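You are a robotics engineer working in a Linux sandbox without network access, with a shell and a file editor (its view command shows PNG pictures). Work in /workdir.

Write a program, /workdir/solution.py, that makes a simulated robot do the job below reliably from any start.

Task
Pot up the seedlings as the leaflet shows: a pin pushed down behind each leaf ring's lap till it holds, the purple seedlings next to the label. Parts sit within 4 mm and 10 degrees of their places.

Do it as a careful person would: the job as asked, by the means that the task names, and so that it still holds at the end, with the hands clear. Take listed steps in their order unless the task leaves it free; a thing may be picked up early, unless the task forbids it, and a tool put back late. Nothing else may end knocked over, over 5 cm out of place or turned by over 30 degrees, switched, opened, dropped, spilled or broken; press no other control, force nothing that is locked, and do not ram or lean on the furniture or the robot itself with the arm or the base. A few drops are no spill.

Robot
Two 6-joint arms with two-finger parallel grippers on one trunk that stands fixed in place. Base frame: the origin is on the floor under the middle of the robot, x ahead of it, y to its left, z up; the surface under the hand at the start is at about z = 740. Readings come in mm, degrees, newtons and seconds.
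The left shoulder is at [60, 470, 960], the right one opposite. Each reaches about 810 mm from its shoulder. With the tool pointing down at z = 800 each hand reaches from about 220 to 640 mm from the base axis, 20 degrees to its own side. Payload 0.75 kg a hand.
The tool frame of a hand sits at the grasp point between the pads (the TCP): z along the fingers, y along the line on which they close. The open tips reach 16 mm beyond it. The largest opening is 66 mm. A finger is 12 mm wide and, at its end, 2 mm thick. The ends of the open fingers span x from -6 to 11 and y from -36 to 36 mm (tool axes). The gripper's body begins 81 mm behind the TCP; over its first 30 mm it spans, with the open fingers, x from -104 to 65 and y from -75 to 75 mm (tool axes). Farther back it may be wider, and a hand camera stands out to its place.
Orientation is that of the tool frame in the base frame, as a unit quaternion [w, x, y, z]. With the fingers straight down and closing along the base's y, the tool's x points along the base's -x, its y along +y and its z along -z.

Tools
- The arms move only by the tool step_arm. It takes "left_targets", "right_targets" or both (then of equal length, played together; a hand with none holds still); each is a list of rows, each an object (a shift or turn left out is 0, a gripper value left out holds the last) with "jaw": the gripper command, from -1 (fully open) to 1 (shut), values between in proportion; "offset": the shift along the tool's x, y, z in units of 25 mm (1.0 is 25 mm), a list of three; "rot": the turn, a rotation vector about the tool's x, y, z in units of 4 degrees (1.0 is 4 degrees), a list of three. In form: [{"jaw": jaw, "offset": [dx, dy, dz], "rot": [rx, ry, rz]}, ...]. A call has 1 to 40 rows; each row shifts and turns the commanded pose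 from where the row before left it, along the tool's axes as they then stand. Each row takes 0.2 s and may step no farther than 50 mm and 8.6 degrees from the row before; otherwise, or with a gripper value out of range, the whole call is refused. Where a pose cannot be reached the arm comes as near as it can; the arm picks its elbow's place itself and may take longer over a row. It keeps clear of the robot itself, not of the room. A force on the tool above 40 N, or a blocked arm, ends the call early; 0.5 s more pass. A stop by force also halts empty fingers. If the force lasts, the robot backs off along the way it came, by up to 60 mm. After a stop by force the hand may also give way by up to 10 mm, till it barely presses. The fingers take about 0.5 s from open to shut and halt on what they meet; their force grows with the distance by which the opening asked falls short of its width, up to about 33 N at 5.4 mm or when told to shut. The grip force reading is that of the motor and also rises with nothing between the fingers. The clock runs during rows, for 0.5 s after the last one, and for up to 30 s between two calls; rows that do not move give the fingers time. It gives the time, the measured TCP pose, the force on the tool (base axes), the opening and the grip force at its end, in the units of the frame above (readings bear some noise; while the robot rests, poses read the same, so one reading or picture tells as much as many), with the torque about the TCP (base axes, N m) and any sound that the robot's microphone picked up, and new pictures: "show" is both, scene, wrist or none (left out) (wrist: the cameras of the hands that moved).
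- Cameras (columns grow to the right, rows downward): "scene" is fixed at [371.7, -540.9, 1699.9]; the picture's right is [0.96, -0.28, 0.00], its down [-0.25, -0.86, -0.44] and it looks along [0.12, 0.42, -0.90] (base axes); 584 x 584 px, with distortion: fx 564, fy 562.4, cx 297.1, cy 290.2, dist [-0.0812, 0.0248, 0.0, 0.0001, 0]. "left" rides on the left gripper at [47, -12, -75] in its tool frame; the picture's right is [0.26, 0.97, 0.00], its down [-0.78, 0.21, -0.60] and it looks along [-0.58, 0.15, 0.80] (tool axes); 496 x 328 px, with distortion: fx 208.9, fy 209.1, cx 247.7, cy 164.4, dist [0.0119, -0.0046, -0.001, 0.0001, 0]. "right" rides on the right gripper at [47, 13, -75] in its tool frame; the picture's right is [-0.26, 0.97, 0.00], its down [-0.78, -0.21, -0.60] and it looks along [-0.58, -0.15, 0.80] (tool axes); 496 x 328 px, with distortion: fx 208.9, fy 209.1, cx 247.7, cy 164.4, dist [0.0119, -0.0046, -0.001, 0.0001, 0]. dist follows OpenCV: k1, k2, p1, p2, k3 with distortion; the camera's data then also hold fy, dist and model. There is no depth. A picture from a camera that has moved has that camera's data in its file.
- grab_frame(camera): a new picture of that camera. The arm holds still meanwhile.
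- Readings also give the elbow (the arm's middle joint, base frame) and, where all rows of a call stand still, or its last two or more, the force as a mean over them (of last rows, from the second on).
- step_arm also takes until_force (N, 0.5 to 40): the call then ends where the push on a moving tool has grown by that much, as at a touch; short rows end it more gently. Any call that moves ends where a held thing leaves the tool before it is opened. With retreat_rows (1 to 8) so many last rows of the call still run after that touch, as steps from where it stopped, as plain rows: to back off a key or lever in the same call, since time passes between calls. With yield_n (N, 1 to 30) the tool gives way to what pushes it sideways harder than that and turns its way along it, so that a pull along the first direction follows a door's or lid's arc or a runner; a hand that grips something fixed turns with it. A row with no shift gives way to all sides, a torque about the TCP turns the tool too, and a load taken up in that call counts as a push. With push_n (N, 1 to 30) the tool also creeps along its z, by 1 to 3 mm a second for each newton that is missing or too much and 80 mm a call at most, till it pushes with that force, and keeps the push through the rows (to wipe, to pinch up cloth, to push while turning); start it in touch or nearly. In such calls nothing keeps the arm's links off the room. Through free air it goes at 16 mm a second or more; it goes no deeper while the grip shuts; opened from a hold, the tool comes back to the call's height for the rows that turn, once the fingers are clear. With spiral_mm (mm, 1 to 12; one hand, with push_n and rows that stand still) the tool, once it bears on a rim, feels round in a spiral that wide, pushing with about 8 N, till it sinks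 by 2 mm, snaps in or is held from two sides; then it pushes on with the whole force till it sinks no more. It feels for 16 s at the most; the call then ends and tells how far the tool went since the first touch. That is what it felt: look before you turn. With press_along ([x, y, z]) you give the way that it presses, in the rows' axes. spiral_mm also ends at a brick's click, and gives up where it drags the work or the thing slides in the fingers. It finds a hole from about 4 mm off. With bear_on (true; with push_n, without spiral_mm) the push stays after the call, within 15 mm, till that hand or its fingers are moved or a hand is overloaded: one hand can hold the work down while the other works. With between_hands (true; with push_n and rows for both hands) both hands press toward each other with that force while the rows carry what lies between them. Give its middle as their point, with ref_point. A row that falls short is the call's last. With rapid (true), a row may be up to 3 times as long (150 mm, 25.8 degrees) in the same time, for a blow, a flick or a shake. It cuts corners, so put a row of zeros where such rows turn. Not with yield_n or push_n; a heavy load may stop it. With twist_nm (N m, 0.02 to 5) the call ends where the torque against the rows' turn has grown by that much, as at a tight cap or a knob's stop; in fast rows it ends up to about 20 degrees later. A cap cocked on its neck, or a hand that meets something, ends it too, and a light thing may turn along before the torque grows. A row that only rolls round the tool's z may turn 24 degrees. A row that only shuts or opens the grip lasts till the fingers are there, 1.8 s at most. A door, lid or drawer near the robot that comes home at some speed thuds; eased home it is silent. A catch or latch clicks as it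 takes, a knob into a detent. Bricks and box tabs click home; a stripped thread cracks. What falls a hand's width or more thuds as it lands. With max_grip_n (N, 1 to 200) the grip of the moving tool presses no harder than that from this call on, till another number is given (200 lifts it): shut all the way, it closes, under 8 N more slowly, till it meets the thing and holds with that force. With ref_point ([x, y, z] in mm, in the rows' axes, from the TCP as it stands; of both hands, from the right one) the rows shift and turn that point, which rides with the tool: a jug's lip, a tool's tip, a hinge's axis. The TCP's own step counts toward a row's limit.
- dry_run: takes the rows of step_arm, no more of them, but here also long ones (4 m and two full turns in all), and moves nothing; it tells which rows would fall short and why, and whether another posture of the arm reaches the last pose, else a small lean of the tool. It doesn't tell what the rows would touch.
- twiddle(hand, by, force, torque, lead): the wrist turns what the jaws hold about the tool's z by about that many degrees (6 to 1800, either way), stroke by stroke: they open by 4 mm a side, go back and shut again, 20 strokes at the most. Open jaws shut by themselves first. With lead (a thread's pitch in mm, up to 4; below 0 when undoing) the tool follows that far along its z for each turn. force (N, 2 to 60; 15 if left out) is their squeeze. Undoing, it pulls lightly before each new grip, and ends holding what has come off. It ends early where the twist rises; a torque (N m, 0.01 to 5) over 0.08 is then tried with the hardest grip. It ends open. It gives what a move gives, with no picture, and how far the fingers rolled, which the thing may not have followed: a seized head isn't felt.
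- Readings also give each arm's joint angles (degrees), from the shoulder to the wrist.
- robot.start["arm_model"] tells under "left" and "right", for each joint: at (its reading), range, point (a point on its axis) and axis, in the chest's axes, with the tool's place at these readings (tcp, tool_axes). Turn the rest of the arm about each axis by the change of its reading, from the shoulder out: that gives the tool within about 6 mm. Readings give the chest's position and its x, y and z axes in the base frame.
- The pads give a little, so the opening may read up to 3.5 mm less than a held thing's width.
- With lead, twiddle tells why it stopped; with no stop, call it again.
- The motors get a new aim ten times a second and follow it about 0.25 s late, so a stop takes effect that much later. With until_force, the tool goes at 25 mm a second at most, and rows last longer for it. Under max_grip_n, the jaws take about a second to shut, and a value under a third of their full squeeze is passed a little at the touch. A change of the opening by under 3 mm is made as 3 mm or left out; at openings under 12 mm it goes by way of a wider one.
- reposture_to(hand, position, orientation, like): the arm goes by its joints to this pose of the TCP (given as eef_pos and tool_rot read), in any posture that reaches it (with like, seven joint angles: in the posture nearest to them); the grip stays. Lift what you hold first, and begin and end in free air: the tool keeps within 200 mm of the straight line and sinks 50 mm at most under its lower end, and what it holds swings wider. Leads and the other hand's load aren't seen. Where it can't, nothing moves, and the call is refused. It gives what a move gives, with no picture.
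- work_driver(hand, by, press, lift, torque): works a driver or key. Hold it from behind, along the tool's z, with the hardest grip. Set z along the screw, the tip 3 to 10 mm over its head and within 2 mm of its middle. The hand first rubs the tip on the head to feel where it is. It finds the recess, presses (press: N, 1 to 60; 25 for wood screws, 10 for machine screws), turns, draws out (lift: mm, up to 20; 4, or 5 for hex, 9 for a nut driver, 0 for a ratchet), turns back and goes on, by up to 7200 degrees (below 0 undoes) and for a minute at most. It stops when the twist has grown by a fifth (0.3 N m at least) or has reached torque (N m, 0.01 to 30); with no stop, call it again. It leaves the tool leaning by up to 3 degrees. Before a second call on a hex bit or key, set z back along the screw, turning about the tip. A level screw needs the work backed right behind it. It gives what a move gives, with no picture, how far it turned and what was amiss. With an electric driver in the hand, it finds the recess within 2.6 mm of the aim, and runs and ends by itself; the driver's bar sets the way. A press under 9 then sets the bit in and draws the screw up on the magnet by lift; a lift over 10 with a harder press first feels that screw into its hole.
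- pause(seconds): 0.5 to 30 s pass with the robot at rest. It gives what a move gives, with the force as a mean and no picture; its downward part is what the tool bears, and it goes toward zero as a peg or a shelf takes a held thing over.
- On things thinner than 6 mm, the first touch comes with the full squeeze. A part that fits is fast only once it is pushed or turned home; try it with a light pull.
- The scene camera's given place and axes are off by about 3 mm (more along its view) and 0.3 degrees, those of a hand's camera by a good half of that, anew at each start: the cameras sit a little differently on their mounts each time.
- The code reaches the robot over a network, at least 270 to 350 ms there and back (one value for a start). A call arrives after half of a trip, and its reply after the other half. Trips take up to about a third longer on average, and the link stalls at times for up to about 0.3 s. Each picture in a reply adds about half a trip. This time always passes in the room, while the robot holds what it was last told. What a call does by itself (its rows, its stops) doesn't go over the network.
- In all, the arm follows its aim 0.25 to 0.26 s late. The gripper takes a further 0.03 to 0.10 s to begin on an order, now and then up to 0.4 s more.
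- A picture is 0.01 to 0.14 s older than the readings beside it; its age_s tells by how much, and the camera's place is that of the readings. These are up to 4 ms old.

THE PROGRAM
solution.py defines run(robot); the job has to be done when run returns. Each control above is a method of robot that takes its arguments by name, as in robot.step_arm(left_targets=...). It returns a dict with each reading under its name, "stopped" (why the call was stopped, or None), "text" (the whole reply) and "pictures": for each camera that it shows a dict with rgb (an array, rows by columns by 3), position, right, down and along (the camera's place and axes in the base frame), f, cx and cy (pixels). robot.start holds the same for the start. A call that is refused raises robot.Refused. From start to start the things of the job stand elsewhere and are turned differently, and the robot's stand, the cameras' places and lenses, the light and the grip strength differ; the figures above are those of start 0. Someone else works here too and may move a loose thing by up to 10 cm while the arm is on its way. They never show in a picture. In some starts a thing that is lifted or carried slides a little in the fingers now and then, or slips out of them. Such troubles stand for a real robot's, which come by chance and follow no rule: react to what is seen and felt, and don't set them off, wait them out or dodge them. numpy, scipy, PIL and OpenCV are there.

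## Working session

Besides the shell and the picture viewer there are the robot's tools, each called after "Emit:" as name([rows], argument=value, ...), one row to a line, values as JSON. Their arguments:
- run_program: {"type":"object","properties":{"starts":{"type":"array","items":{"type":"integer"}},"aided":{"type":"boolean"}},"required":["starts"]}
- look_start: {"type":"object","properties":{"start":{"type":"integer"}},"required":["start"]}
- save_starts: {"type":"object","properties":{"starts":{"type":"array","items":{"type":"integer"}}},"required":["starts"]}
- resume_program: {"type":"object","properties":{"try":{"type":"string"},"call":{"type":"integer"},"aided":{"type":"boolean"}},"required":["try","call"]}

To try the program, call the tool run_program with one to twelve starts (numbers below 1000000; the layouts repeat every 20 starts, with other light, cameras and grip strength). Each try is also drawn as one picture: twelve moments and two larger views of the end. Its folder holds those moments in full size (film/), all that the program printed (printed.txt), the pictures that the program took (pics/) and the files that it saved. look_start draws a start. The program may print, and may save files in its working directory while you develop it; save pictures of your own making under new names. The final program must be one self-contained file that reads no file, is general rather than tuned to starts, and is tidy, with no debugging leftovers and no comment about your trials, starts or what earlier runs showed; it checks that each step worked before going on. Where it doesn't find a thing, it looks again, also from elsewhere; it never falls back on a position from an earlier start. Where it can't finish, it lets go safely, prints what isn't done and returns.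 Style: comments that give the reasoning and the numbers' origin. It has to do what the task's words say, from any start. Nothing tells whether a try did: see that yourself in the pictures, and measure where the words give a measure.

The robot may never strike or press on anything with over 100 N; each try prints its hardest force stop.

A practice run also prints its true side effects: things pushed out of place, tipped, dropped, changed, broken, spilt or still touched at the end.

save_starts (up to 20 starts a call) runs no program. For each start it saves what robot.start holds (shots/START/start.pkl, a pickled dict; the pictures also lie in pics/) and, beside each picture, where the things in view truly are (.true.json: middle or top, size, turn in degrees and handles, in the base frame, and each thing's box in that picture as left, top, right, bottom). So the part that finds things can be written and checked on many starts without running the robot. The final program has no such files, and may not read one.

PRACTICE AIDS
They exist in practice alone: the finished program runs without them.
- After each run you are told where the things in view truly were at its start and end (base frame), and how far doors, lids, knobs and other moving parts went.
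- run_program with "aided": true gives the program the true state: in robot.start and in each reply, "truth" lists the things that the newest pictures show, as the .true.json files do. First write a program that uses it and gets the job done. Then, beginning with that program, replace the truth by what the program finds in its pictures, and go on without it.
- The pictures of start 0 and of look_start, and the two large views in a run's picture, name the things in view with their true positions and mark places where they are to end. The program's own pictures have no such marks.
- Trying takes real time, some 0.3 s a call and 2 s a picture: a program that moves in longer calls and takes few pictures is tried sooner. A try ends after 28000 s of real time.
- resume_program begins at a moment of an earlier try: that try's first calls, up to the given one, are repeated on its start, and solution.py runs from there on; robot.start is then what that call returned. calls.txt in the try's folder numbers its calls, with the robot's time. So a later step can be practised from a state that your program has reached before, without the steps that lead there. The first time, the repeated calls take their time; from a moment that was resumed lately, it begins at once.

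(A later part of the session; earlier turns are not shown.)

View /workdir/tmp/a.png

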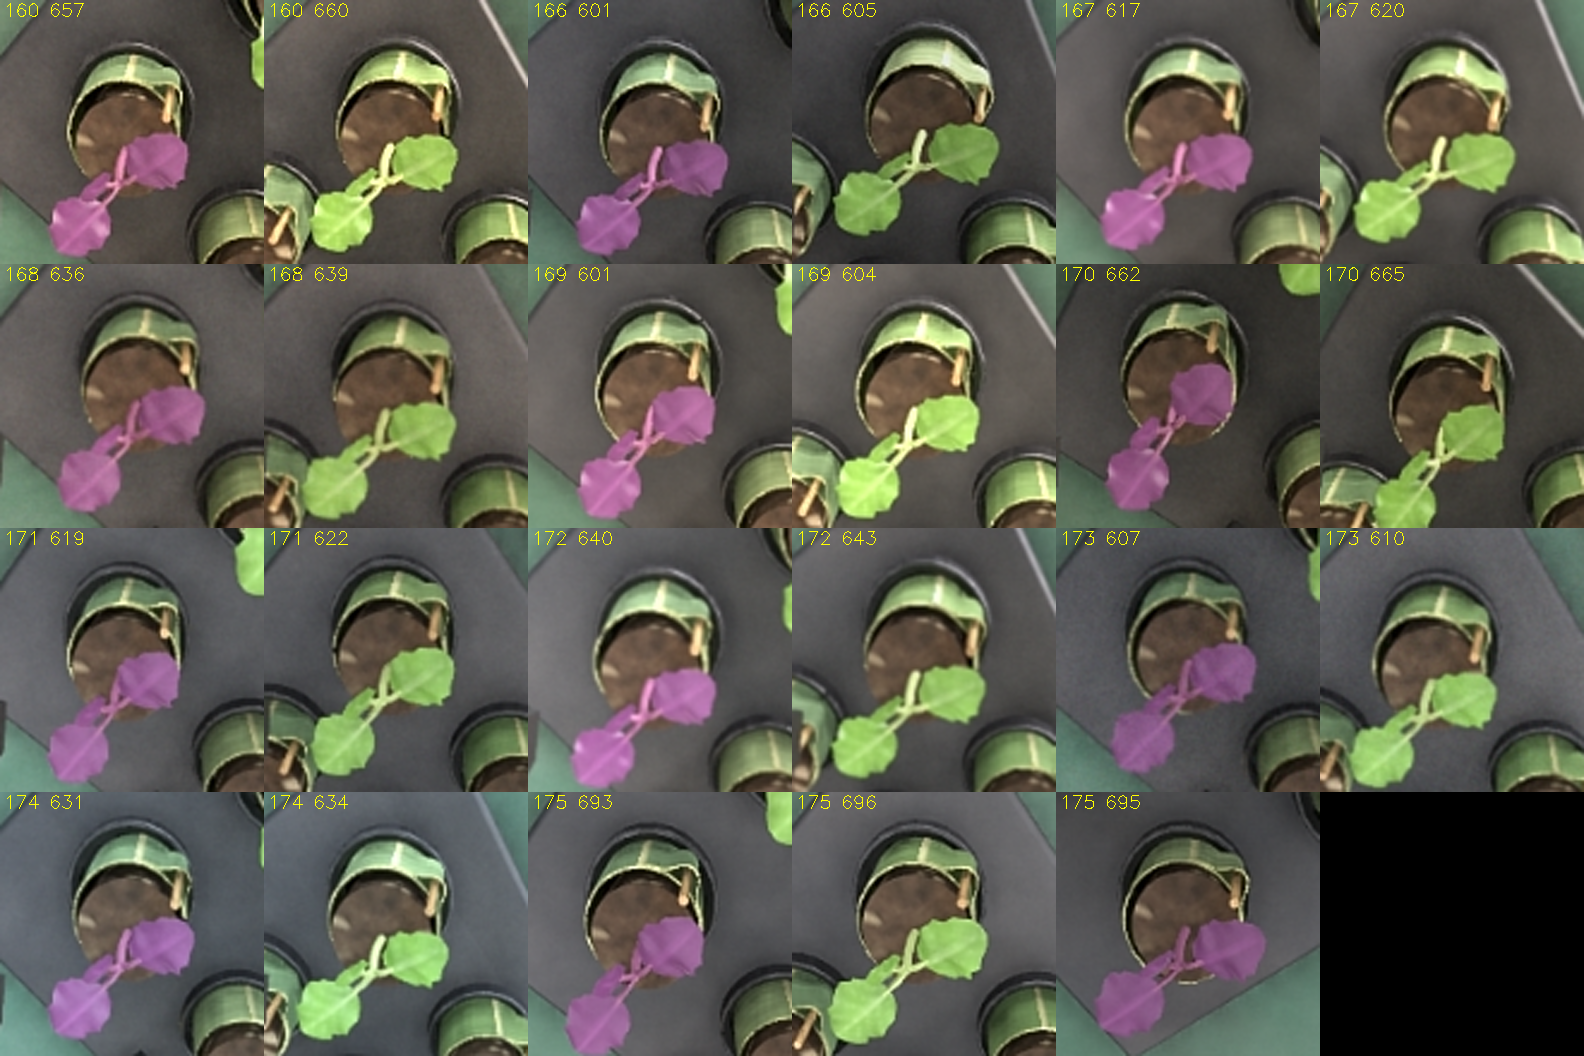

